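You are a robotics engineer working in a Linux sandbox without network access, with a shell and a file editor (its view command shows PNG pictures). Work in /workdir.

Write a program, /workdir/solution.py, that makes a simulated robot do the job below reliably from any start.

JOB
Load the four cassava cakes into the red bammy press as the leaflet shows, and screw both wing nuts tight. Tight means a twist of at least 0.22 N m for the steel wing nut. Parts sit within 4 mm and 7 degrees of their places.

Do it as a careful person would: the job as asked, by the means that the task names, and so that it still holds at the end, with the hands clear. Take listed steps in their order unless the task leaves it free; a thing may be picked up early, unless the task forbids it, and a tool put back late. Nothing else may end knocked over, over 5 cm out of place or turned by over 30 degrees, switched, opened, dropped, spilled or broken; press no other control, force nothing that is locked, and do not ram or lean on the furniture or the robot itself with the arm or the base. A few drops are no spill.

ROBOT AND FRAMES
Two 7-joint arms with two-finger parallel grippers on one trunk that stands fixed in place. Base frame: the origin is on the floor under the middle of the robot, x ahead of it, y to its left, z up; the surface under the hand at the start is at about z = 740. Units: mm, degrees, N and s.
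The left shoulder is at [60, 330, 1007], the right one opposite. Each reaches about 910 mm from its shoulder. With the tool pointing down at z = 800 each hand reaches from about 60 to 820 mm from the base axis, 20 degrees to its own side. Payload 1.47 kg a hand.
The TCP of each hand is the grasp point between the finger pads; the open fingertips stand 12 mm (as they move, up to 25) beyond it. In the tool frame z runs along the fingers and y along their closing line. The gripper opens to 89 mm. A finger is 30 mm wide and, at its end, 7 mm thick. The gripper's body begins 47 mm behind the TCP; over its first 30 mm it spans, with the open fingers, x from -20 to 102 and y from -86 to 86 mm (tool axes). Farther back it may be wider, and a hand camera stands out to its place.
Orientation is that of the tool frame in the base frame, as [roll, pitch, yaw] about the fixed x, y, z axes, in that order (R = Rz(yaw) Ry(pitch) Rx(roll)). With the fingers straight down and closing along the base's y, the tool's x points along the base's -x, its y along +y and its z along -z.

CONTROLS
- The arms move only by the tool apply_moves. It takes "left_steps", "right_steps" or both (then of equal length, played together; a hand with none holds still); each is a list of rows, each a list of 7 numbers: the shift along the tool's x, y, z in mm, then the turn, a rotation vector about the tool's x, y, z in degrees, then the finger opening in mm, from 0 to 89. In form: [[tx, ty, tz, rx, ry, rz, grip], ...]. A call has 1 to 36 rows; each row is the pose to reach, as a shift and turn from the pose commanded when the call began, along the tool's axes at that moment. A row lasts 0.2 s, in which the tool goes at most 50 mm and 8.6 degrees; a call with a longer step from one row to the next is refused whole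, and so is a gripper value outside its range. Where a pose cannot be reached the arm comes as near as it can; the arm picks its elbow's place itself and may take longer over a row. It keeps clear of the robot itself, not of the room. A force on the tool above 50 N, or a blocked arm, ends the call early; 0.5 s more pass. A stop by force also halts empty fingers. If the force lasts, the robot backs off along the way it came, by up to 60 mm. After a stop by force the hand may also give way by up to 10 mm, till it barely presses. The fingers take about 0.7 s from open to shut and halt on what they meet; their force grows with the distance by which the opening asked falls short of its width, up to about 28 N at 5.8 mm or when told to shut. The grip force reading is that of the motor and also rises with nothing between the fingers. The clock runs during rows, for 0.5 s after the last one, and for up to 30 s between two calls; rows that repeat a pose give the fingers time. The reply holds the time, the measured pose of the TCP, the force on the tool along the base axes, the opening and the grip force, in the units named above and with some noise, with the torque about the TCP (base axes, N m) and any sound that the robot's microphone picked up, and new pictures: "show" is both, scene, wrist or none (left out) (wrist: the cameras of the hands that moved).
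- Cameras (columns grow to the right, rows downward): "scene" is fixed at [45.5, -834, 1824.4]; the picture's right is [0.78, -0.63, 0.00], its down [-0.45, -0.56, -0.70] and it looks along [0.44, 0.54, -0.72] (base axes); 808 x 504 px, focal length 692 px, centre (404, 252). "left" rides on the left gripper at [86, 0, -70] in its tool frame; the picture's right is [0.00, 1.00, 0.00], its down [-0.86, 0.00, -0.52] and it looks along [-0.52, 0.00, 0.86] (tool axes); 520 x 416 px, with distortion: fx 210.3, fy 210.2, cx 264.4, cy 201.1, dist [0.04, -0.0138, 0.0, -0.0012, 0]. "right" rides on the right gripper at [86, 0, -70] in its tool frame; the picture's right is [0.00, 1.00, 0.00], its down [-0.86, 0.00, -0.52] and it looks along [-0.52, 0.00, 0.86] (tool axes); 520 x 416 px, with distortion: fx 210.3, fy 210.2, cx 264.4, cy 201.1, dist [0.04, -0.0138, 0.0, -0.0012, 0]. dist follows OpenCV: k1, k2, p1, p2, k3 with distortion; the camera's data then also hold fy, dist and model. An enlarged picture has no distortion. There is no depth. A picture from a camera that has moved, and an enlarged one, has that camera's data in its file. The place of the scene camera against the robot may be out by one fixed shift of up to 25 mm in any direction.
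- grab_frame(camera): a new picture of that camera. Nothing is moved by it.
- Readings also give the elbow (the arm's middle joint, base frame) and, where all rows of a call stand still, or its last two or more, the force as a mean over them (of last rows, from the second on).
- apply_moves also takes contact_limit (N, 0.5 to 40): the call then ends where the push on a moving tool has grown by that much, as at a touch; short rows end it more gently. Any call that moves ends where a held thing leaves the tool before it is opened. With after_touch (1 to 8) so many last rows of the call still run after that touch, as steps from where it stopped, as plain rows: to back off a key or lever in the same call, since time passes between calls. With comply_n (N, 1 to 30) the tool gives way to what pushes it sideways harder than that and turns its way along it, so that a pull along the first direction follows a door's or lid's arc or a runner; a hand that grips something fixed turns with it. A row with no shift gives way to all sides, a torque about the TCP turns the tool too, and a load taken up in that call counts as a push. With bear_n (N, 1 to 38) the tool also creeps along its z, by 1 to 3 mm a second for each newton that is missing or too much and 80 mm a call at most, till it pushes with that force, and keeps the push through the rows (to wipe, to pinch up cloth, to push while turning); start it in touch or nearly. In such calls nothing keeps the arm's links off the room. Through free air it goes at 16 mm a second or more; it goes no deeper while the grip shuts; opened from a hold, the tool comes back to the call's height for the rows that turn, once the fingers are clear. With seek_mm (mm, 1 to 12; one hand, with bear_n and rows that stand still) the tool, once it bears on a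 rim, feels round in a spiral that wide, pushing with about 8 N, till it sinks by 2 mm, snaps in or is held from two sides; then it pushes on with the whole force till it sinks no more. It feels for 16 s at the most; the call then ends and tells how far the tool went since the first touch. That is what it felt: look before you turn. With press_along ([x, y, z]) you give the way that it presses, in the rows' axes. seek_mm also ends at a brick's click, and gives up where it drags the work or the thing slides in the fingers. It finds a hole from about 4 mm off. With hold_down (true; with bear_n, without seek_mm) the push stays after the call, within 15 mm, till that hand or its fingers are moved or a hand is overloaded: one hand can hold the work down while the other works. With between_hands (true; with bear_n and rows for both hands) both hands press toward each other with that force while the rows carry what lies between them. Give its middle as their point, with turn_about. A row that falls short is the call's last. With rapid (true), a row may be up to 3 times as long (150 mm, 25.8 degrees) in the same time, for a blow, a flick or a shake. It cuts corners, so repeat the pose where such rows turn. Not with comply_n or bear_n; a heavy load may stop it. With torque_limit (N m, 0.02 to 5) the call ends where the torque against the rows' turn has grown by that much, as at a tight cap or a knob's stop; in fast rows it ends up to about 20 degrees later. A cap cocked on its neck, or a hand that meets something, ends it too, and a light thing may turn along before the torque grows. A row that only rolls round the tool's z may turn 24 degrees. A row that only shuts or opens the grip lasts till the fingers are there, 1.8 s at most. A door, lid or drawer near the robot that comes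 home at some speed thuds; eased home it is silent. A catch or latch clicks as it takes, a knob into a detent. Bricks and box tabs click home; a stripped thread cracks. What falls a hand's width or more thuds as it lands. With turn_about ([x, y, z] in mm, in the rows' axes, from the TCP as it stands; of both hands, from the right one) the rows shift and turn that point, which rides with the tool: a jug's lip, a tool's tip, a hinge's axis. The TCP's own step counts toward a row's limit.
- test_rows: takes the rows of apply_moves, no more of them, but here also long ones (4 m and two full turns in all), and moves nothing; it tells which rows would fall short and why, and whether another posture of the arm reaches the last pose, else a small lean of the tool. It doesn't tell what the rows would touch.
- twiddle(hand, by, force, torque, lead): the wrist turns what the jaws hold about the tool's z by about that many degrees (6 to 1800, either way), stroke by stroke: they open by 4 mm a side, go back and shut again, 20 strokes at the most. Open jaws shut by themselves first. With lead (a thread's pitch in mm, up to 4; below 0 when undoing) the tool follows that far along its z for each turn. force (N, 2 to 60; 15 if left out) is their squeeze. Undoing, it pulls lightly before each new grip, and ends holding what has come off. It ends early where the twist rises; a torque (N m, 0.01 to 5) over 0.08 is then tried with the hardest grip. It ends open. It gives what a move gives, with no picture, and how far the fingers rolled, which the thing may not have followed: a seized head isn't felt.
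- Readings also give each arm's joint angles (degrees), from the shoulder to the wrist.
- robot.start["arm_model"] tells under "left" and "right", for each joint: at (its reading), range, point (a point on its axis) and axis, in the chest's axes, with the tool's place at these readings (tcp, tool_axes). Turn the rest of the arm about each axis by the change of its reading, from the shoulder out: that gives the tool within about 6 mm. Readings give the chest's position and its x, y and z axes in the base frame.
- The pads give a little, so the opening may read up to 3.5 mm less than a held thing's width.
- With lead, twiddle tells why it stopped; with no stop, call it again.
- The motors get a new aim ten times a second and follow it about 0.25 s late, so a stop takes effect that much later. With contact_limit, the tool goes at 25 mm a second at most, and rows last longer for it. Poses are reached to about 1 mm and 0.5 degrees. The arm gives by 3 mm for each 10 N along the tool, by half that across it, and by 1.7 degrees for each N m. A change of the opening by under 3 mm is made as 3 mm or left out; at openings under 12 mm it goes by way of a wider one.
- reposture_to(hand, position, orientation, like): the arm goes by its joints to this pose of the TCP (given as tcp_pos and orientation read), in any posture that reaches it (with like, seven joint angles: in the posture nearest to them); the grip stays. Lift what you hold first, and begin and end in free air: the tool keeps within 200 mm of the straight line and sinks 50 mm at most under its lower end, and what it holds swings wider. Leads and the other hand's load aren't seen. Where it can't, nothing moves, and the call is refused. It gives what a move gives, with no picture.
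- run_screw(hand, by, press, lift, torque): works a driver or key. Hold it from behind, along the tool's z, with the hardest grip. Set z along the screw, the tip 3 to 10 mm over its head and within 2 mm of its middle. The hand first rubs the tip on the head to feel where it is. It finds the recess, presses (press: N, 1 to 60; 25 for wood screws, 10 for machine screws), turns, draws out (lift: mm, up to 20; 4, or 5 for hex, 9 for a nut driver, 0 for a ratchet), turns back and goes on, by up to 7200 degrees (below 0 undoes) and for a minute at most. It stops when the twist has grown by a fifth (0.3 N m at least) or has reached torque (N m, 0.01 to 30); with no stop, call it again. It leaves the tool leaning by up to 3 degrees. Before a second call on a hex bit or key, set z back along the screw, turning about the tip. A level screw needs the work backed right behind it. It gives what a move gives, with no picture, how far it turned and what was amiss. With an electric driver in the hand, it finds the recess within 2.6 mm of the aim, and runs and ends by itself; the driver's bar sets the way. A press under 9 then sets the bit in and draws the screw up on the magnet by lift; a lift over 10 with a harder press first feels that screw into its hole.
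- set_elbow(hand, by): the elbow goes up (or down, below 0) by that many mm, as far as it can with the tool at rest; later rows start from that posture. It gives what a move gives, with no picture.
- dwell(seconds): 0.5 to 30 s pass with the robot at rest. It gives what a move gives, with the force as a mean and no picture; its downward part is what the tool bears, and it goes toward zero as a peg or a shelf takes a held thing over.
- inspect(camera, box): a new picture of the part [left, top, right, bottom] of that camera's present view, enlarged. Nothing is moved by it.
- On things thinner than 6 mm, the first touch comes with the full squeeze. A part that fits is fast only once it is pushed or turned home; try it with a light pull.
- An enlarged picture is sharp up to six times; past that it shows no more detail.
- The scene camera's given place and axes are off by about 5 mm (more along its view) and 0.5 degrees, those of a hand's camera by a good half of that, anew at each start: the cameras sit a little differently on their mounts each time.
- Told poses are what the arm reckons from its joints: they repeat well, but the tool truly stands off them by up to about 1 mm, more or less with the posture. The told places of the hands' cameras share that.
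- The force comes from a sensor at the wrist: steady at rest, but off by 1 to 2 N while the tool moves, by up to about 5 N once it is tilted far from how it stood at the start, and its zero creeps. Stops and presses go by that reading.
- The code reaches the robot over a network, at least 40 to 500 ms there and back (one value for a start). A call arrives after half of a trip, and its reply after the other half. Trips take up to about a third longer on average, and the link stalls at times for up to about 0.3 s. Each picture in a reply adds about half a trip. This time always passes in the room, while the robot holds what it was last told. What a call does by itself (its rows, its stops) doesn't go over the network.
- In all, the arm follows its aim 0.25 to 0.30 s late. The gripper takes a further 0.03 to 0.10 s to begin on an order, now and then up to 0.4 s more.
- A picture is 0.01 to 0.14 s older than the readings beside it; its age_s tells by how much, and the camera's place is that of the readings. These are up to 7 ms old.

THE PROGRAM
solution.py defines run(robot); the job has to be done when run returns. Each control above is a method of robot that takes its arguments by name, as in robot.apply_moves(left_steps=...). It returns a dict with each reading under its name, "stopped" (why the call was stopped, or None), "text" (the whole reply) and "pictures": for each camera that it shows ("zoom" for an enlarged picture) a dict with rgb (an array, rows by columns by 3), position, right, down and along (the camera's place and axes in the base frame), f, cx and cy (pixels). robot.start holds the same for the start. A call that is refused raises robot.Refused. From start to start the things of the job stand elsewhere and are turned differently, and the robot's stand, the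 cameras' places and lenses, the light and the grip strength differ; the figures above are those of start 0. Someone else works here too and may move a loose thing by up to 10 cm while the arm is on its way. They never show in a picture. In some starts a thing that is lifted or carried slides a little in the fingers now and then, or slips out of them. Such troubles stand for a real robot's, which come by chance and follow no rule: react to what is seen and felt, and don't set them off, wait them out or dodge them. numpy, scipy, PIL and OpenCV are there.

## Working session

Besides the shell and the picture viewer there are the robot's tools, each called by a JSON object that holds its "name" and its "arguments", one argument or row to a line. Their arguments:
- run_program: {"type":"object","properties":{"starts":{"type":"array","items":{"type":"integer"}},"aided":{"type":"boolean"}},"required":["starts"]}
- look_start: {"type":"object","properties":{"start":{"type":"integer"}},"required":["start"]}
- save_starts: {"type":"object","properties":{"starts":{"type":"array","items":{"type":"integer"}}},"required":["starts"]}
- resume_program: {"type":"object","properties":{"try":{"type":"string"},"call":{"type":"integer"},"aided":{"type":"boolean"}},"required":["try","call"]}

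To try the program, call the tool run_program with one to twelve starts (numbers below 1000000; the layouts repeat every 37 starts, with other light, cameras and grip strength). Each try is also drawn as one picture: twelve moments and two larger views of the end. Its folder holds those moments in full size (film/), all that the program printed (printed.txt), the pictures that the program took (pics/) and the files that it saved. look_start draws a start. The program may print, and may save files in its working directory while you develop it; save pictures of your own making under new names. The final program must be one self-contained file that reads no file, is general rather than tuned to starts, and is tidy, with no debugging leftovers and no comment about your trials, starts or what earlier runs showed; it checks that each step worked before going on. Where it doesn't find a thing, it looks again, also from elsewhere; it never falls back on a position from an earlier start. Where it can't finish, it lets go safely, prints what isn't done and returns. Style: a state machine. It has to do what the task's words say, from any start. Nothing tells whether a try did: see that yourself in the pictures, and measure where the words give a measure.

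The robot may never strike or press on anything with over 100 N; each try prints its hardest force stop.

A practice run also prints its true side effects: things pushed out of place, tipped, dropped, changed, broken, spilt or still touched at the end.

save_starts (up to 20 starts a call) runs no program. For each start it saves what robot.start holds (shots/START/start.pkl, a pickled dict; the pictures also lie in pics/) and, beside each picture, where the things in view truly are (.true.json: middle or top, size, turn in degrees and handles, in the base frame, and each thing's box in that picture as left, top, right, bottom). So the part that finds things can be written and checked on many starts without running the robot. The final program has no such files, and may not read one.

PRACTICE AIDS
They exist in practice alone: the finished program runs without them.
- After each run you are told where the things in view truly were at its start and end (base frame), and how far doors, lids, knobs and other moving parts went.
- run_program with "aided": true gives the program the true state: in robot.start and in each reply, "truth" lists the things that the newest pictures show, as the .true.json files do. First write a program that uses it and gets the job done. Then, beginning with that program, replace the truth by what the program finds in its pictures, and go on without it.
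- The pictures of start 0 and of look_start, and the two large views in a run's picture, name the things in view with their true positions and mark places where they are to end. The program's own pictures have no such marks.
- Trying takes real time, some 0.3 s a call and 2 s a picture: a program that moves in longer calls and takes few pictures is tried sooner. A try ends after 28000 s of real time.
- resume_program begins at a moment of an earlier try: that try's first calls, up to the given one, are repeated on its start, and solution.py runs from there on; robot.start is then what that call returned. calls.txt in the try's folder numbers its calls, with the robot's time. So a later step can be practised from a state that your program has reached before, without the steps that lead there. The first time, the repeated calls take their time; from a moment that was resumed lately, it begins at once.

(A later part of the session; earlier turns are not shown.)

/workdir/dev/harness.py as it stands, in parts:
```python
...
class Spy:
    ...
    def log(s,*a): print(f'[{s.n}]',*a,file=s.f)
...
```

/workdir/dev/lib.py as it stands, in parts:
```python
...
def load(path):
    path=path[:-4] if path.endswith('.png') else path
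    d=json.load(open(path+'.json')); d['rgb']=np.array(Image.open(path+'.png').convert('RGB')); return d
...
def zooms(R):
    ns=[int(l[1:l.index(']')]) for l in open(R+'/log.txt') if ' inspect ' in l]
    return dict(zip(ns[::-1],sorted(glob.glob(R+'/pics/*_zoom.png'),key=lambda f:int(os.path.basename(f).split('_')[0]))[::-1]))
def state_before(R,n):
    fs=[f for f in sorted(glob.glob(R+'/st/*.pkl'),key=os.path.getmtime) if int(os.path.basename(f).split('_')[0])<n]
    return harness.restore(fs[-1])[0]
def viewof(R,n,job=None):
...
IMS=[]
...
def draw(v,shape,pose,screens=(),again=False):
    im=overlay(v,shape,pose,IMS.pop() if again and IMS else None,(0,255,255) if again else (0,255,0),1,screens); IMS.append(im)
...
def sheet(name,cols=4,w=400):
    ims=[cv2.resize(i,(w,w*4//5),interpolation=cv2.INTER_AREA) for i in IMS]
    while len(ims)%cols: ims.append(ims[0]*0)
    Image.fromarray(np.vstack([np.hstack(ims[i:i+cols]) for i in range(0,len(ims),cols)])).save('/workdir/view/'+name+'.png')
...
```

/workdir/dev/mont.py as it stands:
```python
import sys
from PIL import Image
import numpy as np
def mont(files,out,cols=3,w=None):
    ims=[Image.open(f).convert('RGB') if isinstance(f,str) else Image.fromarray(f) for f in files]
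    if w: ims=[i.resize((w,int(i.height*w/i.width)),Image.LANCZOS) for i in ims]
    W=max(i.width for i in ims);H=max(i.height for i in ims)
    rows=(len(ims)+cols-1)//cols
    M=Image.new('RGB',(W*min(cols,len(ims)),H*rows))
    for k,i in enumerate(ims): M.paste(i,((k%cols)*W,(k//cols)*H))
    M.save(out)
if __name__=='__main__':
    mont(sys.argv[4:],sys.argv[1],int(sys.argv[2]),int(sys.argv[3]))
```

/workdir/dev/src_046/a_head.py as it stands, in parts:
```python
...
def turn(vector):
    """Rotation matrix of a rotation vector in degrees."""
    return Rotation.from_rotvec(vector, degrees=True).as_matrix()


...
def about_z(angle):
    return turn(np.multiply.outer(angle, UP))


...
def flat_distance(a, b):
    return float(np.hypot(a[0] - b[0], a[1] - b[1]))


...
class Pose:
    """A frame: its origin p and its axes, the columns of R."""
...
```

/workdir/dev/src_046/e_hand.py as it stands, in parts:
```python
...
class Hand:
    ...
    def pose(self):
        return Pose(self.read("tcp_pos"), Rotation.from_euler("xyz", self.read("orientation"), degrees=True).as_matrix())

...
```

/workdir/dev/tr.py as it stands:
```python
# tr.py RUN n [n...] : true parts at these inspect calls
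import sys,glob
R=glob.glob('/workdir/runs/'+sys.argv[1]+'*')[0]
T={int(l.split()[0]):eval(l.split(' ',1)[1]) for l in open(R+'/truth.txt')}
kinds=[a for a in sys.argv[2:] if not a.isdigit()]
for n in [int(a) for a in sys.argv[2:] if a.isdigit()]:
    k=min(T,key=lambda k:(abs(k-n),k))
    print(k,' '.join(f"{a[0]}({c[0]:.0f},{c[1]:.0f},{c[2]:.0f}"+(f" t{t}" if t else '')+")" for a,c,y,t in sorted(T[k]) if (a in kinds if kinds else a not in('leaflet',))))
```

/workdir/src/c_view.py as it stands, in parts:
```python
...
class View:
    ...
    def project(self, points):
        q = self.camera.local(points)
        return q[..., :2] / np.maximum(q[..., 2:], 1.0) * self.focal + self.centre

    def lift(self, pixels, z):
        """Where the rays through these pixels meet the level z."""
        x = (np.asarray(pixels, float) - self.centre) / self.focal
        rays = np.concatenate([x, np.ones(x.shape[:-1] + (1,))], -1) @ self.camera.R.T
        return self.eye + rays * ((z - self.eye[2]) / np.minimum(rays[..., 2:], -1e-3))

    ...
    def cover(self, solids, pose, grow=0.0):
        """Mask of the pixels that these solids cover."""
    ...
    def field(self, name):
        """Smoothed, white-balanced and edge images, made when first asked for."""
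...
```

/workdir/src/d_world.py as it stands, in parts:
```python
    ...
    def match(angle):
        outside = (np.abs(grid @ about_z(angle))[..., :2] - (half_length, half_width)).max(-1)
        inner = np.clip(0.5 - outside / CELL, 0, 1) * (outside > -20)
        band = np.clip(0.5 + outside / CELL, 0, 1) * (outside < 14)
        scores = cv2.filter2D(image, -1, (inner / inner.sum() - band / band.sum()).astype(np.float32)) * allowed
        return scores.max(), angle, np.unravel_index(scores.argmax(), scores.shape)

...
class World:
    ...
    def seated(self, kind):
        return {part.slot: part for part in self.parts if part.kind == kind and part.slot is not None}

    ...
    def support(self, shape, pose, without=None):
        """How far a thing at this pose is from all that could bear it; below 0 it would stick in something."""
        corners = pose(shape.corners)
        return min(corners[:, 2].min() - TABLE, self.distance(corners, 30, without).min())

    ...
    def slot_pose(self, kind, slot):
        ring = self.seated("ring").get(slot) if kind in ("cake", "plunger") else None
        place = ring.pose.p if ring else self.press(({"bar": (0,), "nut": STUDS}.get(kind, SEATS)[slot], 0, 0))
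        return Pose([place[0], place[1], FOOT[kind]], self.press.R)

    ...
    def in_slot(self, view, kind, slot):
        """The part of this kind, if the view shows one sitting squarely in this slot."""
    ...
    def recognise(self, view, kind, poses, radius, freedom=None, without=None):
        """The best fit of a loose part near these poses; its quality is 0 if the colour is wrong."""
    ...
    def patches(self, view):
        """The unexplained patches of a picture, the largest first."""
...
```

```bash
cd /workdir; cat src/e_hand.py; cat dev/stray.py dev/lib.py dev/exp_sag.py dev/res.sh
```

```text
# ---------------------------------------------------------------- the arms

# From this height on an arm may swing by its joints.
CLEAR_HEIGHT = 1020.0


class Trouble(Exception):
    """A step did not work out; the job looks again and goes on from what it then sees."""


class NoWay(Trouble):
    """An arm has found no free way to its goal, and has not moved."""


def tool_axes(yaw, tilt):
    """Fingers down with the camera trailing the heading yaw; tilt leans the fingers toward it."""
    return about_z(yaw) @ turn(np.multiply.outer(tilt, [0.0, -1.0, 0.0])) @ np.diag([-1.0, 1.0, -1.0])


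def straight(start, end, step):
    """Poses along the straight way from one pose to another, at most step mm apart."""
    vector = turn_vector(start.R.T @ end.R)
    count = int(max(np.linalg.norm(end.p - start.p) / step, np.linalg.norm(vector) / min(step, 7))) + 1
    return [Pose(start.p + (end.p - start.p) * s, start.R @ turn(vector * s)) for s in np.arange(1, count + 1) / count]


class Hand:
    """One arm with its gripper and camera."""

    def __init__(self, robot, name, readings, world):
        self.robot, self.name, self.readings, self.world = robot, name, readings, world
        self.side = 1 if name == "left" else -1
        self.shoulder = np.add(readings["chest position"], (60, 330 * self.side, 0))
        self.asked = min(89.0, self.read("opening"))
        self.correction, self.calibrated = np.zeros(6), False
        place = self.shoulder + (500, 250 * self.side, 50)
        self.parking = Pose(place, tool_axes(heading(place - self.shoulder) + 90 * self.side, 0.0))

    def read(self, name):
        return self.readings[f"{self.name}_{name}"]

    @property
    def pose(self):
        return Pose(self.read("tcp_pos"), Rotation.from_euler("xyz", self.read("orientation"), degrees=True).as_matrix())

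    def command(self, control, **arguments):
        reply = getattr(self.robot, control)(**arguments)
        self.readings.update(reply)
        return reply

    @property
    def gripping(self):
        return self.read("gripper_force") > 0.6

    # Reach

    def twist_of(self, positions, axes):
        """The tool's yaw against the arm's bearing, 0 to 360 over the range of the last joint."""
        return self.side * (heading(axes[..., 1]) - 90 - heading(positions - self.shoulder)) % 360

    @property
    def twist(self):
        joint = 180 + self.read("joint angles")[6]
        return joint + wrap(self.twist_of(self.pose.p, self.pose.R) - joint)

    @property
    def winding(self):
        """How far the upper arm has wound out of the posture with the elbow on top."""
        return abs(self.read("joint angles")[2])

    def slack(self, positions, axes):
        """How far tool poses lie inside the arm's range, in mm or degrees; below 0 is outside."""
        z = axes[..., 2]
        wrist = positions - 247 * z - self.shoulder
        outward = toward(heading(wrist))
        forearm = outward
        for _ in range(3):
            inward = unit(dot(forearm, z)[..., None] * z - forearm)
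            arm = wrist + 76 * inward
            length = np.linalg.norm(arm, axis=-1)
            drop = (np.arccos(np.clip((length ** 2 + 351 ** 2 - 298 ** 2) / (2 * 351 * length), -1, 1))
                    + np.radians(12.7) - np.arcsin(arm[..., 2] / length))[..., None]
            forearm = toward(heading(arm)) * np.cos(drop) - UP * np.sin(drop)
        return np.minimum.reduce([
            638 - length, flat_norm(arm) - 190, flat_norm(wrist + self.shoulder) - 290,
            3 * (angle_between(axes[..., 0], inward) - 10), 3 * (angle_between(z, forearm) - 18),
            angle_between(inward, outward) - 85])

    def gaps(self, positions, axes, opening, without=None, load=None, swept=False):
        """For each tool pose, the free room round each point of the hand and of its load."""
        points, room = hand_points(round(opening), swept)
        if load is not None:
            points, room = np.vstack([points, load]), np.r_[room, np.zeros(len(load))]
        cloud = positions[:, None] + points @ np.swapaxes(axes, 1, 2)
        return self.world.distance(cloud, 26, without) - room, cloud[..., 2] - TABLE - room

    # Moving

    def follow(self, poses, **options):
        """Moves through the poses; gives the reason if the robot stopped on the way."""
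        poses = list(poses)
        while poses:
            here, rows = self.pose, [np.zeros(6)]
            while poses and len(rows) <= 36:
                row = np.r_[here.local(poses[0].p), turn_vector(here.R.T @ poses[0].R)]
                if len(rows) > 1 and (np.linalg.norm(row[3:]) > 150 or np.linalg.norm(row[3:] - rows[-1][3:]) > 8.5):
                    break
                rows.append(row)
                poses.pop(0)
            steps = [[*map(float, row), float(self.asked)] for row in rows[1:]]
            stopped = self.command("apply_moves", **{f"{self.name}_steps": steps}, **options)["stopped"]
            if stopped:
                return stopped
        return None

    def go(self, poses):
        """Follows the poses through free air and checks that it has arrived."""
        goal = poses[-1]
        stopped = self.follow([*poses, goal])
        if not stopped and 3 < self.pose.gap(goal)[0] < 20:
            stopped = self.follow([*straight(self.pose, goal, 10), goal])
        distance, angle = self.pose.gap(goal)
        if stopped or distance > 7 or angle > 3:
            raise Trouble(stopped or f"the {self.name} arm fell {distance:.0f} mm and {angle:.0f} degrees short")

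    def go_straight(self, goal, step=20):
        self.go(straight(self.pose, goal, step))

    def settle(self, goal, tolerance=0.35):
        """Takes out what is left of the level distance to the goal."""
        for _ in range(3):
            if flat_distance(self.pose.p, goal.p) > tolerance:
                self.go([goal])

    def lower(self, goal, force, step=1.5):
        """Goes down gently until it is at the goal or meets this force; gives what is left."""
        self.follow(straight(self.pose, goal, step), contact_limit=force)
        return self.pose.p[2] - goal.p[2]

    def seek(self, width):
        """Bears down lightly and feels round in a spiral for the hole under what it holds."""
        down = (-UP @ self.pose.R).tolist()
        self.follow([self.pose] * 2, bear_n=4.5, seek_mm=width, press_along=down)

    def wiggle(self):
        """Bears down a little and sways what it holds, so that it slips off a ledge."""
        pose = self.pose.raised(-1)
        swayed = [pose.turned(about_z(angle), pose.p) for angle in (0.8, -0.8)]
        swayed += [pose.shifted(side * pose.R[:, axis]) for axis in (1, 0) for side in (1.3, -1.3)]
        self.follow([*(pose for pose in swayed for _ in range(3)), pose])

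    def rub(self, pose, force):
        """Bears down with this force and twists the fingers to and fro."""
        angles = np.r_[8:48:8, 48:-48:-8, -48:1:8].astype(float)
        self.follow([pose.turned(about_z(angle), pose.p) for angle in angles], bear_n=force)

    def roll(self, by, step, torque):
        """Turns the hand about its axis along the thread; tells whether this torque stopped it."""
        angles = np.linspace(0, by, min(36, int(abs(by) / step) + 1) + 1)[1:].tolist()
        steps = [[0.0, 0.0, max(0.0, angle) / 360 * THREAD_PITCH, 0.0, 0.0, angle, self.asked] for angle in angles]
        stopped = self.command("apply_moves", **{f"{self.name}_steps": steps}, torque_limit=torque)["stopped"]
        if stopped and "torque" not in stopped:
            raise Trouble(stopped)
        return bool(stopped)

    def set_opening(self, opening, rows=1):
        self.asked = float(np.clip(opening, 0, 89))
        self.follow([self.pose] * rows)

    def pinch(self, width):
        """Shuts on something soft from close by, with about 2 N, and gives it time to settle."""
        for squeeze in (4.0, 5.5):
            for opening in (width + 3, width - squeeze, width - squeeze):
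                self.set_opening(opening, rows=3)
            if self.read("gripper_force") > 0.9:
                return

    def snatch(self):
        """Shuts step by step on something that has turned between the fingers; tells whether it is held."""
        for opening in np.arange(2.0, self.asked - 3, 6)[::-1]:
            self.set_opening(opening)
        return self.gripping and self.read("opening") > 8

    def travel(self, goal, opening=None, load=None):
        """Rises, swings round the shoulder as low as is safe, and sinks to the goal."""
        opening = self.asked if opening is None else opening
        start = self.pose
        way = self.way(start, goal, max(opening, self.read("opening")), load)
        rise = straight(start, way[0], 20) + way[:1] if way[0].p[2] > start.p[2] + 1 else []
        if rise and opening != self.asked:
            self.go(rise)
            rise = []
        self.asked = opening
        sink = way[-1:] + straight(way[-1], goal, 20) if way[-1].p[2] > goal.p[2] + 1 else []
        self.go(rise + way + sink)

    def way(self, start, goal, opening, load):
        def described(pose, twist):
            offset = pose.p - self.shoulder
            yaw = heading(offset) + self.side * twist
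            tilt = np.degrees(np.arctan2(pose.axis @ toward(yaw), -pose.axis[2]))
            return np.r_[heading(offset), flat_norm(offset), twist, tilt, turn_vector(tool_axes(yaw, tilt).T @ pose.R)]

        a, b = described(start, self.twist), described(goal, self.twist_of(goal.p, goal.R))
        least = min(0.0, self.slack(start.p, start.R), self.slack(goal.p, goal.R)) - 2
        fine = np.linspace(0, 1, 400)[:, None]
        early, late, first, middle, last = (np.clip(n * fine - k, 0, 1) for n, k in ((2, 0), (2, 1), (3, 0), (3, 1), (3, 2)))
        # When the twist changes, when the old tilt goes and when the new one comes.
        timings = ((fine, fine, fine), (early, early, early), (late, late, late), (middle, first, last))
        options = sorted((z + 0.2 * bulge + 2 * arch + 8 * timing, z, bulge, arch, timing)
                         for z in np.arange(min(start.p[2], goal.p[2]), 1150, 12)
                         for bulge, arch in product((0, 80, 170), (0, 80)) for timing in range(len(timings)))
        shapes, bow = {}, np.sin(np.pi * fine)
        for _, z, bulge, arch, timing in options:
            if (bulge, timing) not in shapes:
                twisted, gone, come = timings[timing]
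                values = (a * (1 - np.hstack([fine, fine, twisted, *[gone] * 4]))
                          + b * np.hstack([fine, fine, twisted, *[come] * 4]))
                radius = values[:, 1:2] - bulge * bow
                axes = tool_axes(values[:, 0] + self.side * values[:, 2], values[:, 3]) @ turn(values[:, 4:])
                shapes[bulge, timing] = self.shoulder + toward(values[:, 0]) * radius, axes
            positions, axes = shapes[bulge, timing]
            positions[:, 2] = np.linspace(max(z, start.p[2]), max(z, goal.p[2]), len(fine)) + arch * bow[:, 0]
            turned = np.linalg.norm(np.diff(axes, axis=0), axis=(1, 2)) / np.radians(6.5) / np.sqrt(2)
            progress = np.r_[0, np.cumsum(np.maximum(np.linalg.norm(np.diff(positions, axis=0), axis=1) / 32, turned))]
            rows = np.searchsorted(progress, np.linspace(0, progress[-1], int(progress[-1]) + 2)).clip(max=len(fine) - 1)
            positions, axes = positions[rows], axes[rows]
            if self.slack(positions, axes).min() > least:
                around, above = self.gaps(positions, axes, opening, load=load, swept=True)
                if around.min() > 11 and above.min() > 50:
                    return [Pose(p, R) for p, R in zip(positions, axes)]
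        raise NoWay(f"the {self.name} arm has no free way")

    def untangle(self):
        """Brings the joints back to their usual posture, at the parking place."""
        if self.pose.p[2] < CLEAR_HEIGHT:
            self.go_straight(self.pose.raised(CLEAR_HEIGHT + 10 - self.pose.p[2]))
        orientation = Rotation.from_matrix(self.parking.R).as_euler("xyz", degrees=True)
        self.command("reposture_to", hand=self.name, position=self.parking.p.tolist(),
                     orientation=orientation.tolist(), like=[-27.0, 12.0, 0.0, 85.0, 0.0, 80.0, -90.0])

    def park(self):
        try:
            if self.pose.gap(self.parking)[0] > 10 and not (self.winding > 20 and self.pose.p[2] > CLEAR_HEIGHT):
                self.travel(self.parking)
        except NoWay:
            self.untangle()
        if self.winding > 20:
            self.untangle()

    # Looking

    def view(self, box):
        reply = self.robot.inspect(camera=self.name, box=[int(value) for value in box])
        fingers = Shape(finger_solids(self.read("opening")) + PALM)
        return View(reply["pictures"]["zoom"], self.correction, [(fingers, self.pose)])

    def look(self, point, radius):
        """An enlarged picture of what lies within the radius of this point."""
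        there = (self.pose @ Pose(CAMERA_PLACE, CAMERA_AXES)).local(point)
        half = np.array([5, 4]) * np.clip(round(radius * CAMERA_FOCAL / there[2] / 4), 9, 52)
        centre = np.clip((there[:2] / there[2] * CAMERA_FOCAL + CAMERA_CENTRE).round(), half, CAMERA_SIZE - half)
        return self.view([*(centre - half), *(centre + half)])

    def viewpoint(self, point, distance, twists, slant=20):
        """The easiest pose from which the camera sees the point that far off the tool's axis."""
        twists, tilts = (grid.ravel() for grid in np.meshgrid(twists, np.arange(-30.0, 31, 10)))
        axes = tool_axes(heading(point - self.shoulder) + self.side * twists, tilts)
        positions = point - axes @ (CAMERA_PLACE + distance * turn([0, -slant, 0]) @ UP)
        around, above = self.gaps(positions, axes, 89, swept=True)
        slack = self.slack(positions, axes)
        costs = np.abs(tilts) + np.maximum(0, 25 - slack) + 0.05 * np.abs(self.twist_of(positions, axes) - self.twist)
        costs[(slack < 0) | (around.min(1) < 12) | (above.min(1) < 55)] = np.inf
        best = costs.argmin()
        return Pose(positions[best], axes[best]) if np.isfinite(costs[best]) else None

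    def calibrate(self, trust):
        """Finds how the camera sits on the hand, from the press's drain holes seen from three sides.

        The press's pose is fitted along, within trust (mm) of where it was thought to be.
        """
        press, sightings = self.world.press, []
        point = press([np.clip(press.local(self.shoulder)[0] - 20, -1, 1) * 33, 0, PLATE_TOP - TABLE])
        for first in (20, 100, 180, 260):
            pose = self.viewpoint(point, 200, np.arange(first, first + 51, 10.0)) if len(sightings) < 3 else None
            if pose:
                self.travel(pose)
                view = self.look(point, 110)
                places, pixels = drain_holes(view, press)
                sightings += [(view, places, pixels)] * (len(places) >= 9)
        if not sightings:
            return

        def moved(x):
            return Pose(press.p + (x[6], x[7], 0), about_z(x[8]) @ press.R)

        def misses(x):
            found = [(view.correct(x[:6]).project(moved(x)(places)) - pixels).ravel() for view, places, pixels in sightings]
            return np.concatenate([*found, 0.7 * x / (4, 4, 4, 0.5, 0.5, 0.5, trust, trust, trust / 8)])

        x = least_squares(misses, np.zeros(9), loss="soft_l1", f_scale=0.5).x
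        if np.median(np.abs(misses(x))) < 1:
            self.correction, self.calibrated = x[:6], True
            self.world.fixtures["press"] = moved(x)


import sys; sys.path.insert(0,'/workdir/dev')
from lib import *
import lib
R='runs/'+sys.argv[1]; kind=sys.argv[2]
for n in map(int,sys.argv[3:]):
    job=state_before(R,n); v=viewof(R,n,job); w=job.world; t=time.time()
    before=[(p.middle.round().astype(int).tolist(),round(p.pose.lean)) for p in w.loose(kind)]
    print(n,'before',before)
    w.observe(v); w.find_small_things(v,kind)
    print(n,'after',[(p.middle.round().astype(int).tolist(),round(p.pose.lean),int(p.propped)) for p in w.loose(kind)],round(time.time()-t,1))
    job.hands[0].readings.update(readings_at(R,n))
    m=job.planner.plan(kind); print('  plan',m and (m.part.kind,m.hand.name,m.slot,round(m.cost),m.part.middle.round()))
import glob,json,pickle,sys,time
import numpy as np
from PIL import Image
np.set_printoptions(precision=2,suppress=True,linewidth=200)
for _f in sorted(glob.glob('/workdir/src/*.py')): exec(compile(open(_f).read(),_f,'exec'))
sys.path.insert(0,'/workdir/dev')
from mont import mont
def load(path):
    path=path[:-4] if path.endswith('.png') else path
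    d=json.load(open(path+'.json')); d['rgb']=np.array(Image.open(path+'.png').convert('RGB')); return d
def overlay(v,shape,pose,im=None,col=(0,255,0),k=1,screens=()):
    im=cv2.resize(v.rgb,None,fx=k,fy=k,interpolation=cv2.INTER_CUBIC) if im is None else im
    P,_=v.visible(shape,pose,screens)
    for u in (v.project(pose(P))+.5)*k-.5: cv2.circle(im,(int(u[0]*16),int(u[1]*16)),14,col,-1,cv2.LINE_AA,4)
    return im
import harness; harness.NS=globals()
def zooms(R):
    ns=[int(l[1:l.index(']')]) for l in open(R+'/log.txt') if ' inspect ' in l]
    return dict(zip(ns[::-1],sorted(glob.glob(R+'/pics/*_zoom.png'),key=lambda f:int(os.path.basename(f).split('_')[0]))[::-1]))
def state_before(R,n):
    fs=[f for f in sorted(glob.glob(R+'/st/*.pkl'),key=os.path.getmtime) if int(os.path.basename(f).split('_')[0])<n]
    return harness.restore(fs[-1])[0]
def viewof(R,n,job=None):
    job=job or state_before(R,n); pic=load(zooms(R)[n]); pose=None
    import re
    name=None
    for l in open(R+'/log.txt'):
        k=int(l[1:l.index(']')])
        if k==n and ' inspect ' in l: name=l.split()[1]
    for l in open(R+'/log.txt'):
        k=int(l[1:l.index(']')])
        m=re.match(r'\[\d+\] '+name+r' .* t\d+ (\[.*?\]) (\[.*?\]) F .* op \S* (\S+) ',l)
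        if m and k<n: pose=Pose(eval(m[1]),Rotation.from_euler('xyz',eval(m[2]),degrees=True).as_matrix()); op=float(m[3])
    h=[h for h in job.hands if h.name[0]==name][0]
    v=View(pic,h.correction,[(Shape(finger_solids(op)+PALM),pose)]); v.tool=pose; v.opening=op
    return v
import os
class Stop(Exception): pass
IMS=[]
def note(*a): print('   ',*a)
def draw(v,shape,pose,screens=(),again=False):
    im=overlay(v,shape,pose,IMS.pop() if again and IMS else None,(0,255,255) if again else (0,255,0),1,screens); IMS.append(im)
def readings_at(R,n):
    import re
    out={}
    for l in open(R+'/log.txt'):
        m=re.match(r'\[(\d+)\] ([lr]) .* t\d+ (\[.*?\]) (\[.*?\]) F .* op \S* (\S+) (\S+) q (\[.*?\])',l)
        if m and int(m[1])<n:
            h='left' if m[2]=='l' else 'right'
            out.update({h+'_tcp_pos':eval(m[3]),h+'_orientation':eval(m[4]),h+'_opening':float(m[5]),h+'_gripper_force':float(m[6]),h+'_joint angles':eval(m[7])})
    return out
def mock(R,n):
    """the job as it was before inspect call n; inspect gives the saved pictures, a move raises Stop"""
    job=state_before(R,n); Z=zooms(R); k=[n]
    class Rb:
        Refused=KeyError
        def inspect(s,**kw):
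            if k[0] not in Z: raise Stop()
            k[0]+=1; return {'pictures':{'zoom':load(Z[k[0]-1])}}
        def apply_moves(s,**kw): raise Stop()
    job.robot=Rb()
    for h in job.hands: h.robot=job.robot
    job.hands[0].readings.update(readings_at(R,n))
    return job
def calls(R,pat):
    import re
    return [int(l[1:l.index(']')]) for l in open(R+'/log.txt') if re.search(pat,l)]
def sheet(name,cols=4,w=400):
    ims=[cv2.resize(i,(w,w*4//5),interpolation=cv2.INTER_AREA) for i in IMS]
    while len(ims)%cols: ims.append(ims[0]*0)
    Image.fromarray(np.vstack([np.hstack(ims[i:i+cols]) for i in range(0,len(ims),cols)])).save('/workdir/view/'+name+'.png')
def job_from_log(R,n):
    """a stand-in job (no st/ files): corrections and press from the log, parts from truth.txt"""
    import re,types
    w=World(); hands=[]
    for l in open(R+'/log.txt'):
        m=re.match(r'\[\d+\] # calibrated (\w+) \w+ \[(.*?)\] \[(.*?)\]',l)
        if m: hands.append(types.SimpleNamespace(name=m[1],correction=np.array(m[2].split(),float))); p=np.array(m[3].split(),float)
    w.fixtures['press']=Pose(p,about_z(90.)); w.fixtures['leaflet']=Pose(p+(203,0,0),about_z(-90.))
    T={int(l.split()[0]):eval(l.split(' ',1)[1]) for l in open(R+'/truth.txt')}
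    for k in sorted(T):
        if k>n: break
        for a,c,y,t in T[k]:
            if a=='tray': w.fixtures['tray']=Pose([c[0],c[1],740],about_z(y))
            elif a in COUNT and a!='nut' and all(flat_distance(q.middle,c)>5 for q in w.parts): w.parts.append(Part(a,SHAPES[a].resting(about_z(y if a=='bar' else 0.),c,744 if a=='cake' else 740),9))
    return types.SimpleNamespace(world=w,hands=hands)
import sys; sys.path.insert(0,'/workdir/dev')
import harness
from harness import *
sources(globals()); harness.NS=globals()
RESUME=None
ONLY=None
if ONLY:
    Job.next_kind=lambda self: next((k for k in ONLY.split(',') if self.world.free_slots(k)),None)
    Job.screw=lambda self: None
    Job.finish=lambda self: print('left',[k for k in ONLY.split(',') if self.world.free_slots(k)])

import random
MODE=random.choice(['sag','sag','back']); ONCE={'sag':1,'back':MODE=='back'}
_carry=Job.carry; _cg=Job.change_goal
def carry(self):
    if self.move.part.kind=='bar' and ONCE['sag']:
        ONCE['sag']=0; h=self.hand; a=random.uniform(7,14) if MODE=='back' else random.uniform(4,14); print('forced',MODE,round(a,1))
        h.set_opening(48); p=h.pose
        h.go_straight(p.turned(turn(-a*p.R[:,1]),p((0,0,fingertip(34)-6))).raised(4),2)
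        h.set_opening(25,rows=3)
    return _carry(self)
def cg(self,to_slot):
    if self.move.part.kind=='bar' and ONCE['back']: ONCE['back']=0; to_slot=False
    return _cg(self,to_slot)
Job.carry=carry; Job.change_goal=cg
def run(robot):
    robot=Spy(robot)
    if RESUME:
        old,state=restore(RESUME)
        fresh=Job.__new__(Job); r=type('R',(),{'start':old.hands[0].readings})(); Job.__init__(fresh,r)
        for k,v in vars(fresh).items():
            if not hasattr(old,k): setattr(old,k,v)
        for h,g in zip(old.hands,fresh.hands):
            h.parking=g.parking
            for k,v in vars(g).items():
                if not hasattr(h,k): setattr(h,k,v)
        for p in old.world.parts:
            if not hasattr(p,'propped'): p.propped=False
        old.run(state)
    else: Job(robot).run()
    print('real',round(time.time()-robot.t0),round(robot.real),'calls',robot.n)
#!/bin/bash
# res.sh [pickle] [kinds] -> writes the dev solution.py, resuming from that state / only those kinds
cp /workdir/dev/devsol.py /workdir/solution.py
[ -n "$1" ] && sed -i "s#^RESUME=None#RESUME='$(realpath $1)'#" /workdir/solution.py
[ -n "$2" ] && sed -i "s#^ONLY=None#ONLY='$2'#" /workdir/solution.py
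grep -E '^(RESUME|ONLY)' /workdir/solution.py
```

```bash
cd /workdir; cat > tmp_a.py <<'E'
import sys; sys.path.insert(0,'/workdir/dev')
from lib import *
import lib
R='runs/046_start4023'
Z=zooms(R)
for n in (48,156,174,176,196,200):
    IMS.append(load(Z[n])['rgb'])
sheet('stray',3,520)
E
python tmp_a.py; python dev/tr.py 046_start4023 48 156 174 176 196 ring; cat dev/harness.py | head -80
```

```text
48 r(402,66,758) r(582,161,758) r(597,-130,790 t68) r(822,117,758)
156 r(533,140,758 t180) r(593,-311,778) r(602,-141,792 t90) r(822,117,758)
174 r(533,140,758 t180) r(593,-311,778) r(593,-245,778) r(602,-141,792 t90)
176 r(533,140,758 t180) r(593,-311,778) r(593,-245,778) r(602,-141,792 t90)
196 r(593,-311,778) r(593,-245,778) r(593,-179,778 t180) r(600,-102,785)
"""dev only: wraps the robot, logs calls, exposes truth"""
import glob,time,pickle,sys,traceback,os,io
import numpy as np, cv2
np.set_printoptions(precision=2,suppress=True,linewidth=220)
SPY=[None]
def sources(ns,upto='z'):
    for f in sorted(glob.glob('/workdir/src/*.py')):
        if f.split('/')[-1][0]<=upto: exec(compile(open(f).read(),f,'exec'),ns)
def note(*a):
    if SPY[0]: SPY[0].log('#',*a)
LAST=[None]
def draw(v,shape,pose,screens=(),again=False):
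    if not SPY[0]: return
    im=LAST[0] if again and LAST[0] is not None else v.rgb.copy(); LAST[0]=im
    P,_=v.visible(shape,pose,screens)
    for u in v.project(pose(P)): cv2.circle(im,(int(u[0]*16),int(u[1]*16)),20,(0,255,255) if again else (0,255,0),-1,cv2.LINE_AA,4)
    os.makedirs('dbg',exist_ok=True); cv2.imwrite(f'dbg/{SPY[0].n:03d}.jpg',im[...,::-1])
NS={}
class P(pickle.Pickler):
    def persistent_id(s,o):
        if isinstance(o,Spy): return ('robot',)
        if isinstance(o,type) and NS.get(o.__name__) is o: return ('cls',o.__name__)
        if isinstance(o,NS['View']): return ('none',)
        if isinstance(o,NS['Shape']):
            for k,v in NS['SHAPES'].items():
                if v is o: return ('shape',k)
        if isinstance(o,dict) and 'rgb' in o: return ('none',)
class U(pickle.Unpickler):
    def persistent_load(s,i):
        return {'robot':lambda:SPY[0],'cls':lambda:NS[i[1]],'none':lambda:None,'shape':lambda:NS['SHAPES'][i[1]]}[i[0]]()
def stage(job,state):
    s=SPY[0]; s.log('==',state,f'real {time.time()-s.t0:.0f}')
    job.planner.known={}
    os.makedirs('st',exist_ok=True)
    with open(f'st/{s.n:03d}_{state}.pkl','wb') as f: P(f).dump(job)
def restore(path):
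    job=U(open(path,'rb')).load(); n,state=os.path.basename(path)[:-4].split('_',1)
    if SPY[0]: SPY[0].n=int(n)
    return job,state
class Spy:
    def __init__(s,robot):
        s._r=robot; s.start=robot.start; s.Refused=robot.Refused; s.n=0; s.f=open('log.txt','w',buffering=1); s.seen=[]; s.t0=time.time(); s.real=0; SPY[0]=s
    def log(s,*a): print(f'[{s.n}]',*a,file=s.f)
    def __getattr__(s,name):
        fn=getattr(s._r,name)
        def call(**kw):
            t=time.time()
            try: r=fn(**kw)
            except s.Refused as e: s.log('REFUSED',name,e); raise
            s.real+=time.time()-t; s.n+=1
            h='left' if ('left_steps' in kw or kw.get('hand')=='left' or kw.get('camera')=='left') else 'right'
            if 'truth' in r: s.seen=r['truth']
            o={k:v for k,v in kw.items() if not k.endswith('_steps') and k not in('hand','camera','position','orientation','like','press_along')}
            if name=='inspect':
                s.log(h[0],'inspect',kw['box'])
                if s.seen:
                    with open('truth.txt','a') as f: print(s.n,[(t['name'].split()[-1],t['centre'],t['yaw'],t['tilt']) for t in s.seen],file=f)
                return r
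            n=len(kw.get(h+'_steps',[])); g=kw[h+'_steps'][-1][6] if n else ''
            if h+'_tcp_pos' in r:
                s.log(h[0],name[:5],n,o or '',f"t{r['clock']:.0f}",r[h+'_tcp_pos'],r[h+'_orientation'],'F',r[h+'_force'],'op',g and round(g,1),r[h+'_opening'],r[h+'_gripper_force'],'q',[round(a) for a in r[h+'_joint angles']],(r.get('stopped') or '')[:150], *(['SOUND',r[k]] for k in r if 'sound' in k))
            if name in('twiddle','run_screw') or 'seek_mm' in kw: s.log('   ',{k:v for k,v in r.items() if not k.startswith(('left','right','chest','pictures','text','truth'))},'T',r[h+'_torque'])
            return r
        return call
```

View /workdir/view/stray.png

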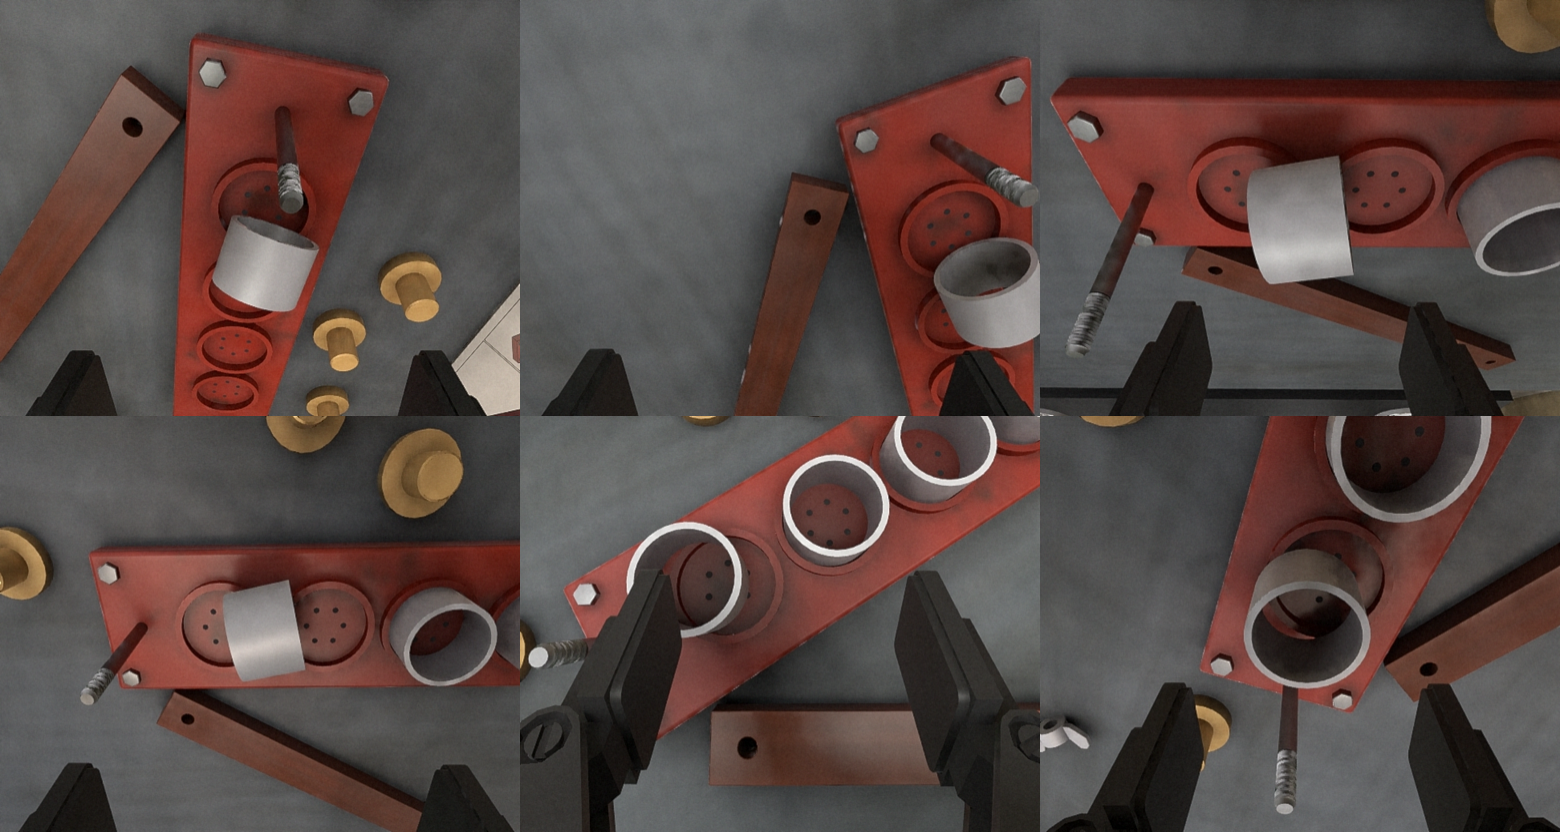

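```bash
cd /workdir; cat > tmp_a.py <<'E'
import sys; sys.path.insert(0,'/workdir/dev')
from lib import *
import lib
R='runs/046_start4023'
shape=SHAPES['ring']
for n in (48,156,174,176):
    job=state_before(R,n); v=viewof(R,n,job); w=job.world
    w.parts=[p for p in w.parts if not (p.kind=='ring' and p.slot is None and flat_distance(p.middle,(600,-140))<70)]
    ps=w.patches(v)
    print(n,[(p.at.round().tolist(),round(p.size),round(p.area)) for p in ps[:3]])
    patch=ps[0]
    for step,ys in ((22.5,30),(15,15)):
      leans=np.arange(0,91,step)
      axes=[about_z(a)@turn([lean,0,0]) for lean in leans for a in (range(0,360,ys) if lean else [0])]
      for level in (PLATE_TOP+3,PLATE_TOP+12,RIM['cake']):
        t=time.time()
        middle=v.lift(v.project(patch.at),level+shape.middle[2]+2)
        poses=[Pose(middle-R_@shape.middle,R_) for R_ in axes]
        fit=w.recognise(v,'ring',poses,max(16,patch.size-10),FREELY)
        print('  ',step,level,round(fit.quality,2),fit.count,fit.pose(shape.middle).round(),round(fit.pose.lean),'gap',round(w.support(shape,fit.pose),1),'expl',round(v.cover(shape.solids,fit.pose,3)[patch.pixels].mean(),2),round(time.time()-t,1))
E
python tmp_a.py
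```

```text
48 [([601.0, -165.0, 758.0], 46, 3385), ([600.0, -277.0, 758.0], 16, 131), ([605.0, -347.0, 758.0], 10, 71)]
   22.5 763.0 0.78 185 [ 611. -142.  786.] 72 gap -4.4 expl 0.72 0.5
   22.5 772.0 0.75 187 [ 609. -138.  792.] 72 gap -3.1 expl 0.75 0.5
   22.5 796.0 0.76 186 [ 600. -120.  817.] 71 gap 20.5 expl 0.91 0.4
   15 763.0 0.77 176 [ 612. -147.  781.] 72 gap -8.9 expl 0.68 1.0
   15 772.0 0.78 188 [ 609. -149.  790.] 72 gap -3.2 expl 0.66 1.3
   15 796.0 0.77 186 [ 601. -121.  816.] 71 gap 19.2 expl 0.9 1.1
156 [([611.0, -177.0, 758.0], 53, 3670)]
   22.5 763.0 0.56 150 [ 600. -143.  790.] 91 gap -2.3 expl 1.0 0.5
   22.5 772.0 0.69 176 [ 560. -144.  796.] 94 gap 4.8 expl 0.17 0.5
   22.5 796.0 0.71 175 [ 559. -118.  820.] 94 gap 26.3 expl 0.34 0.5
   15 763.0 0.89 159 [ 601. -139.  793.] 90 gap 0.6 expl 1.0 1.5
   15 772.0 0.91 162 [ 601. -140.  792.] 90 gap 0.1 expl 1.0 1.5
   15 796.0 0.0 88 [ 596. -158.  813.] 87 gap 20.0 expl 0.47 1.4
174 [([562.0, -150.0, 758.0], 71, 3353), ([243.0, -420.0, 758.0], 39, 218), ([617.0, -117.0, 758.0], 16, 97)]
   22.5 763.0 0.65 186 [ 609. -182.  789.] 40 gap -3.1 expl 0.15 0.8
   22.5 772.0 0.93 182 [ 602. -141.  792.] 91 gap -0.7 expl 0.95 0.9
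   22.5 796.0 0.4 94 [ 629. -129.  817.] 42 gap 19.1 expl 0.95 0.9
   15 763.0 0.93 183 [ 602. -141.  792.] 89 gap -0.7 expl 0.95 1.4
   15 772.0 0.93 184 [ 602. -140.  792.] 91 gap -0.6 expl 0.95 1.2
   15 796.0 0.74 185 [ 651. -127.  819.] 63 gap 28.1 expl 0.93 1.1
176 [([586.0, -141.0, 758.0], 39, 2462)]
   22.5 763.0 0.43 185 [ 603. -167.  781.] 43 gap -9.1 expl 0.61 0.6
   22.5 772.0 0.38 121 [ 609. -135.  790.] 68 gap -2.3 expl 0.9 0.5
   22.5 796.0 0.7 186 [ 580. -142.  817.] 58 gap 19.4 expl 0.36 0.6
   15 763.0 0.95 187 [ 602. -141.  793.] 90 gap 0.5 expl 1.0 1.0
   15 772.0 0.96 186 [ 602. -141.  793.] 90 gap 0.5 expl 1.0 1.3
   15 796.0 0.71 186 [ 602. -133.  819.] 60 gap 20.8 expl 0.86 1.5
```

```bash
cd /workdir; cat > tmp_a.py <<'E'
import sys; sys.path.insert(0,'/workdir/dev')
from lib import *
import lib
R='runs/046_start4023'
shape=SHAPES['ring']
n=48
print([l for l in open(R+'/truth.txt') if l.startswith('48 ')][0][:900])
job=state_before(R,n); v=viewof(R,n,job); w=job.world
w.parts=[p for p in w.parts if not (p.kind=='ring' and p.slot is None and flat_distance(p.middle,(600,-140))<70)]
patch=w.patches(v)[0]
leans=np.arange(0,91,15)
axes=[about_z(a)@turn([lean,0,0]) for lean in leans for a in (range(0,360,15) if lean else [0])]
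middle=v.lift(v.project(patch.at),763+20)
poses=[Pose(middle-R_@shape.middle,R_) for R_ in axes]
fit=w.recognise(v,'ring',poses,36,FREELY); draw(v,shape,fit.pose)
poses=[Pose(np.array([597,-130,790.])-R_@shape.middle,R_) for R_ in axes]
fit=w.recognise(v,'ring',poses,5,FREELY); draw(v,shape,fit.pose); print(fit.quality,fit.pose(shape.middle),fit.pose.lean)
m=np.zeros(v.rgb.shape,np.uint8); m[patch.pixels]=255; IMS.append(m)
sheet('stray',3,600)
E
python tmp_a.py
```

```text
48 [('ring', [582.0, 161.0, 758.0], 144.0, 0), ('cake', [621.0, -491.0, 755.0], -108.0, 0), ('plunger', [632.0, 19.0, 760.0], 74.0, 0), ('ring', [822.0, 117.0, 758.0], -111.0, 0), ('cake', [596.0, -567.0, 755.0], -108.0, 0), ('plunger', [711.0, -163.0, 760.0], -95.0, 0), ('ring', [402.0, 66.0, 758.0], -177.0, 0), ('cake', [697.0, -516.0, 755.0], -108.0, 0), ('plunger', [677.0, -228.0, 760.0], -74.0, 0), ('ring', [597.0, -130.0, 790.0], -180.0, 68), ('cake', [671.0, -592.0, 755.0], -108.0, 0), ('plunger', [699.0, -337.0, 760.0], -96.0, 0), ('bar', [437.0, -210.0, 749.0], -122.0, 0), ('nut', [719.0, 62.0, 749.0], -154.0, 90), ('nut', [473.0, -404.0, 749.0], 108.0, 90), ('leaflet', [892.0, -212.0, 873.0], -90.0, 0)]

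0.8363636363636363 [ 595.32 -130.26  791.58] 68.21558901457313
```

View /workdir/view/stray.png

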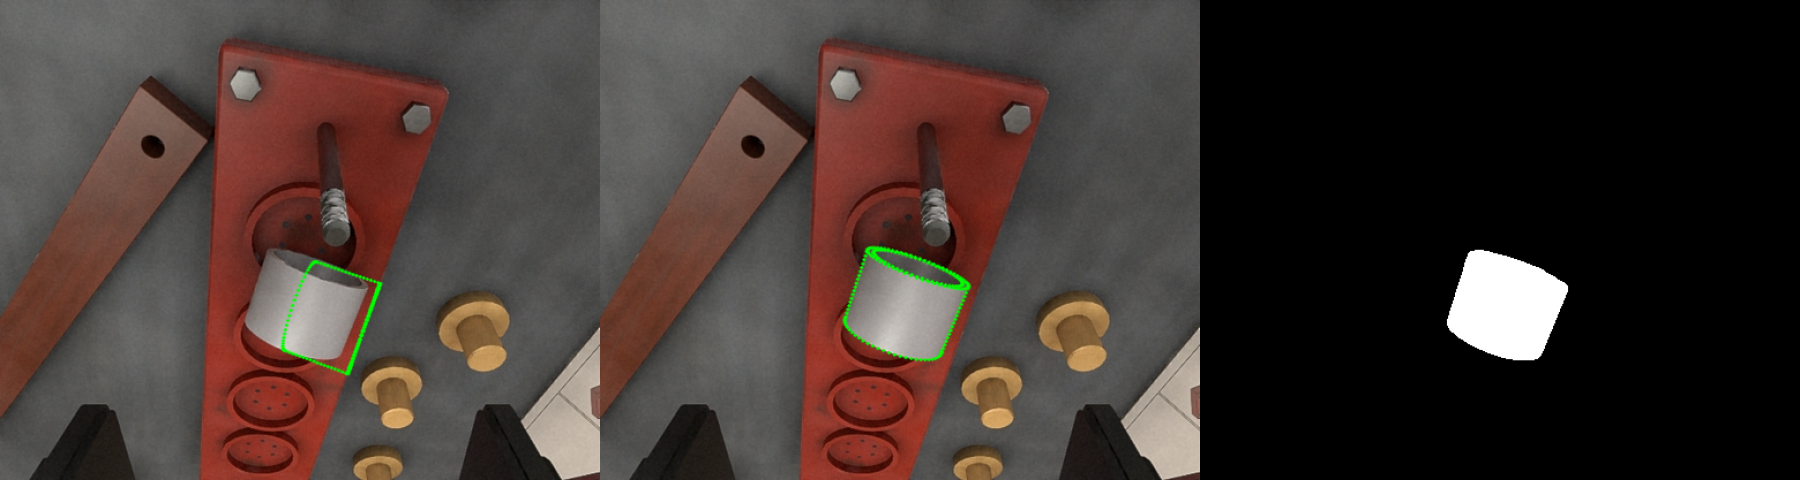

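```bash
cd /workdir; grep -h "in slot plunger" runs/04[2-6]_*/log.txt | awk '{print $7,$8}' | python -c "
import sys,numpy as np
a=np.array([l.split() for l in sys.stdin],float)
print(len(a)); 
for q,c in sorted(map(tuple,a))[:40]: print(q,int(c),end=' | ')
print(); print(np.percentile(a[a[:,0]>.6],[0,1,5,50,100],axis=0))"; grep -h "in slot plunger" runs/046_start4000/log.txt
```

```text
250
0.0 0 | 0.0 0 | 0.0 0 | 0.0 0 | 0.0 0 | 0.0 0 | 0.0 0 | 0.0 0 | 0.0 0 | 0.0 0 | 0.0 0 | 0.0 0 | 0.0 0 | 0.0 0 | 0.26 42 | 0.29 112 | 0.51 61 | 0.61 41 | 0.7 136 | 0.72 61 | 0.8 136 | 0.82 118 | 0.83 119 | 0.83 122 | 0.84 141 | 0.85 117 | 0.85 117 | 0.85 123 | 0.86 116 | 0.86 127 | 0.86 135 | 0.86 139 | 0.86 140 | 0.87 111 | 0.87 114 | 0.87 116 | 0.87 124 | 0.87 126 | 0.87 134 | 0.87 135 | 
[[  0.61    41.    ]
 [  0.7456  97.6   ]
 [  0.86   110.6   ]
 [  0.93   127.    ]
 [  0.99   148.    ]]
[182] # in slot plunger 0 0.72 61 [-0.23 -0.92  0.9 ] lean 0.3
[182] # in slot plunger 1 0.0 0 [0. 0. 0.] lean 0.0
[182] # in slot plunger 2 0.0 0 [0. 0. 0.] lean 0.0
[182] # in slot plunger 3 0.0 0 [0. 0. 0.] lean 0.0
[195] # in slot plunger 3 0.92 119 [ 0.36 -0.21  0.14] lean 0.7
[208] # in slot plunger 1 0.95 116 [0.12 0.28 0.23] lean 0.8
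[224] # in slot plunger 2 0.94 142 [ 0.12 -0.26  0.67] lean 0.4
```

```bash
cd /workdir; grep -H "in slot plunger . 0.7 " runs/04[2-6]_*/log.txt; cat > tmp_a.py <<'E'
import sys; sys.path.insert(0,'/workdir/dev')
from lib import *
import lib,re
LOG=[]
def note(*a): LOG.append(a)
lib.note=note
out={'neg':[], 'pos':[]}
for R in sorted(glob.glob('runs/046_*'))+sorted(glob.glob('runs/045_*')):
    for l in open(R+'/log.txt'):
        m=re.match(r'\[(\d+)\] # in slot (cake|plunger) (\d) (\S+) (\d+)',l)
        if not m or int(m[5])==0: continue
        n=int(m[1]); job=state_before(R,n); v=viewof(R,n,job); w=job.world; s=int(m[3])
        if s not in w.seated('ring'): continue
        LOG.clear(); p=w.in_slot(v,'plunger',s); e=[x for x in LOG if x[0]=='in slot'][0]
        pose=w.slot_pose('plunger',s)
        cov=v.cover(SHAPES['plunger'].solids[1:],pose); red,_,blue=np.median(v.field('soft')[cov],axis=0)+4 if cov.any() else (0,0,1)
        out['neg' if m[2]=='cake' else 'pos'].append((e[3],e[4],red/blue,p is not None))
for k,a in out.items():
    a=np.array(a,float); print(k,len(a)); print(np.percentile(a,[0,2,10,50,90,98,100],axis=0))
E
python tmp_a.py
```

```text
runs/046_start4013/log.txt:[222] # in slot plunger 0 0.7 136 [ 0.45 -0.08 -0.18] lean 1.4
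neg 92
[[  0.24 115.     0.98   0.  ]
 [  0.3  117.64   0.99   0.  ]
 [  0.33 126.     1.08   0.  ]
 [  0.38 136.     1.18   0.  ]
 [  0.43 137.     1.33   0.  ]
 [  0.45 138.     1.37   0.  ]
 [  0.49 139.     1.52   0.  ]]
pos 96
[[  0.26  41.     0.97   0.  ]
 [  0.49  59.1    1.21   0.  ]
 [  0.86 112.     1.79   1.  ]
 [  0.93 125.     1.96   1.  ]
 [  0.96 140.     2.16   1.  ]
 [  0.98 142.     2.24   1.  ]
 [  0.99 143.     2.29   1.  ]]
```

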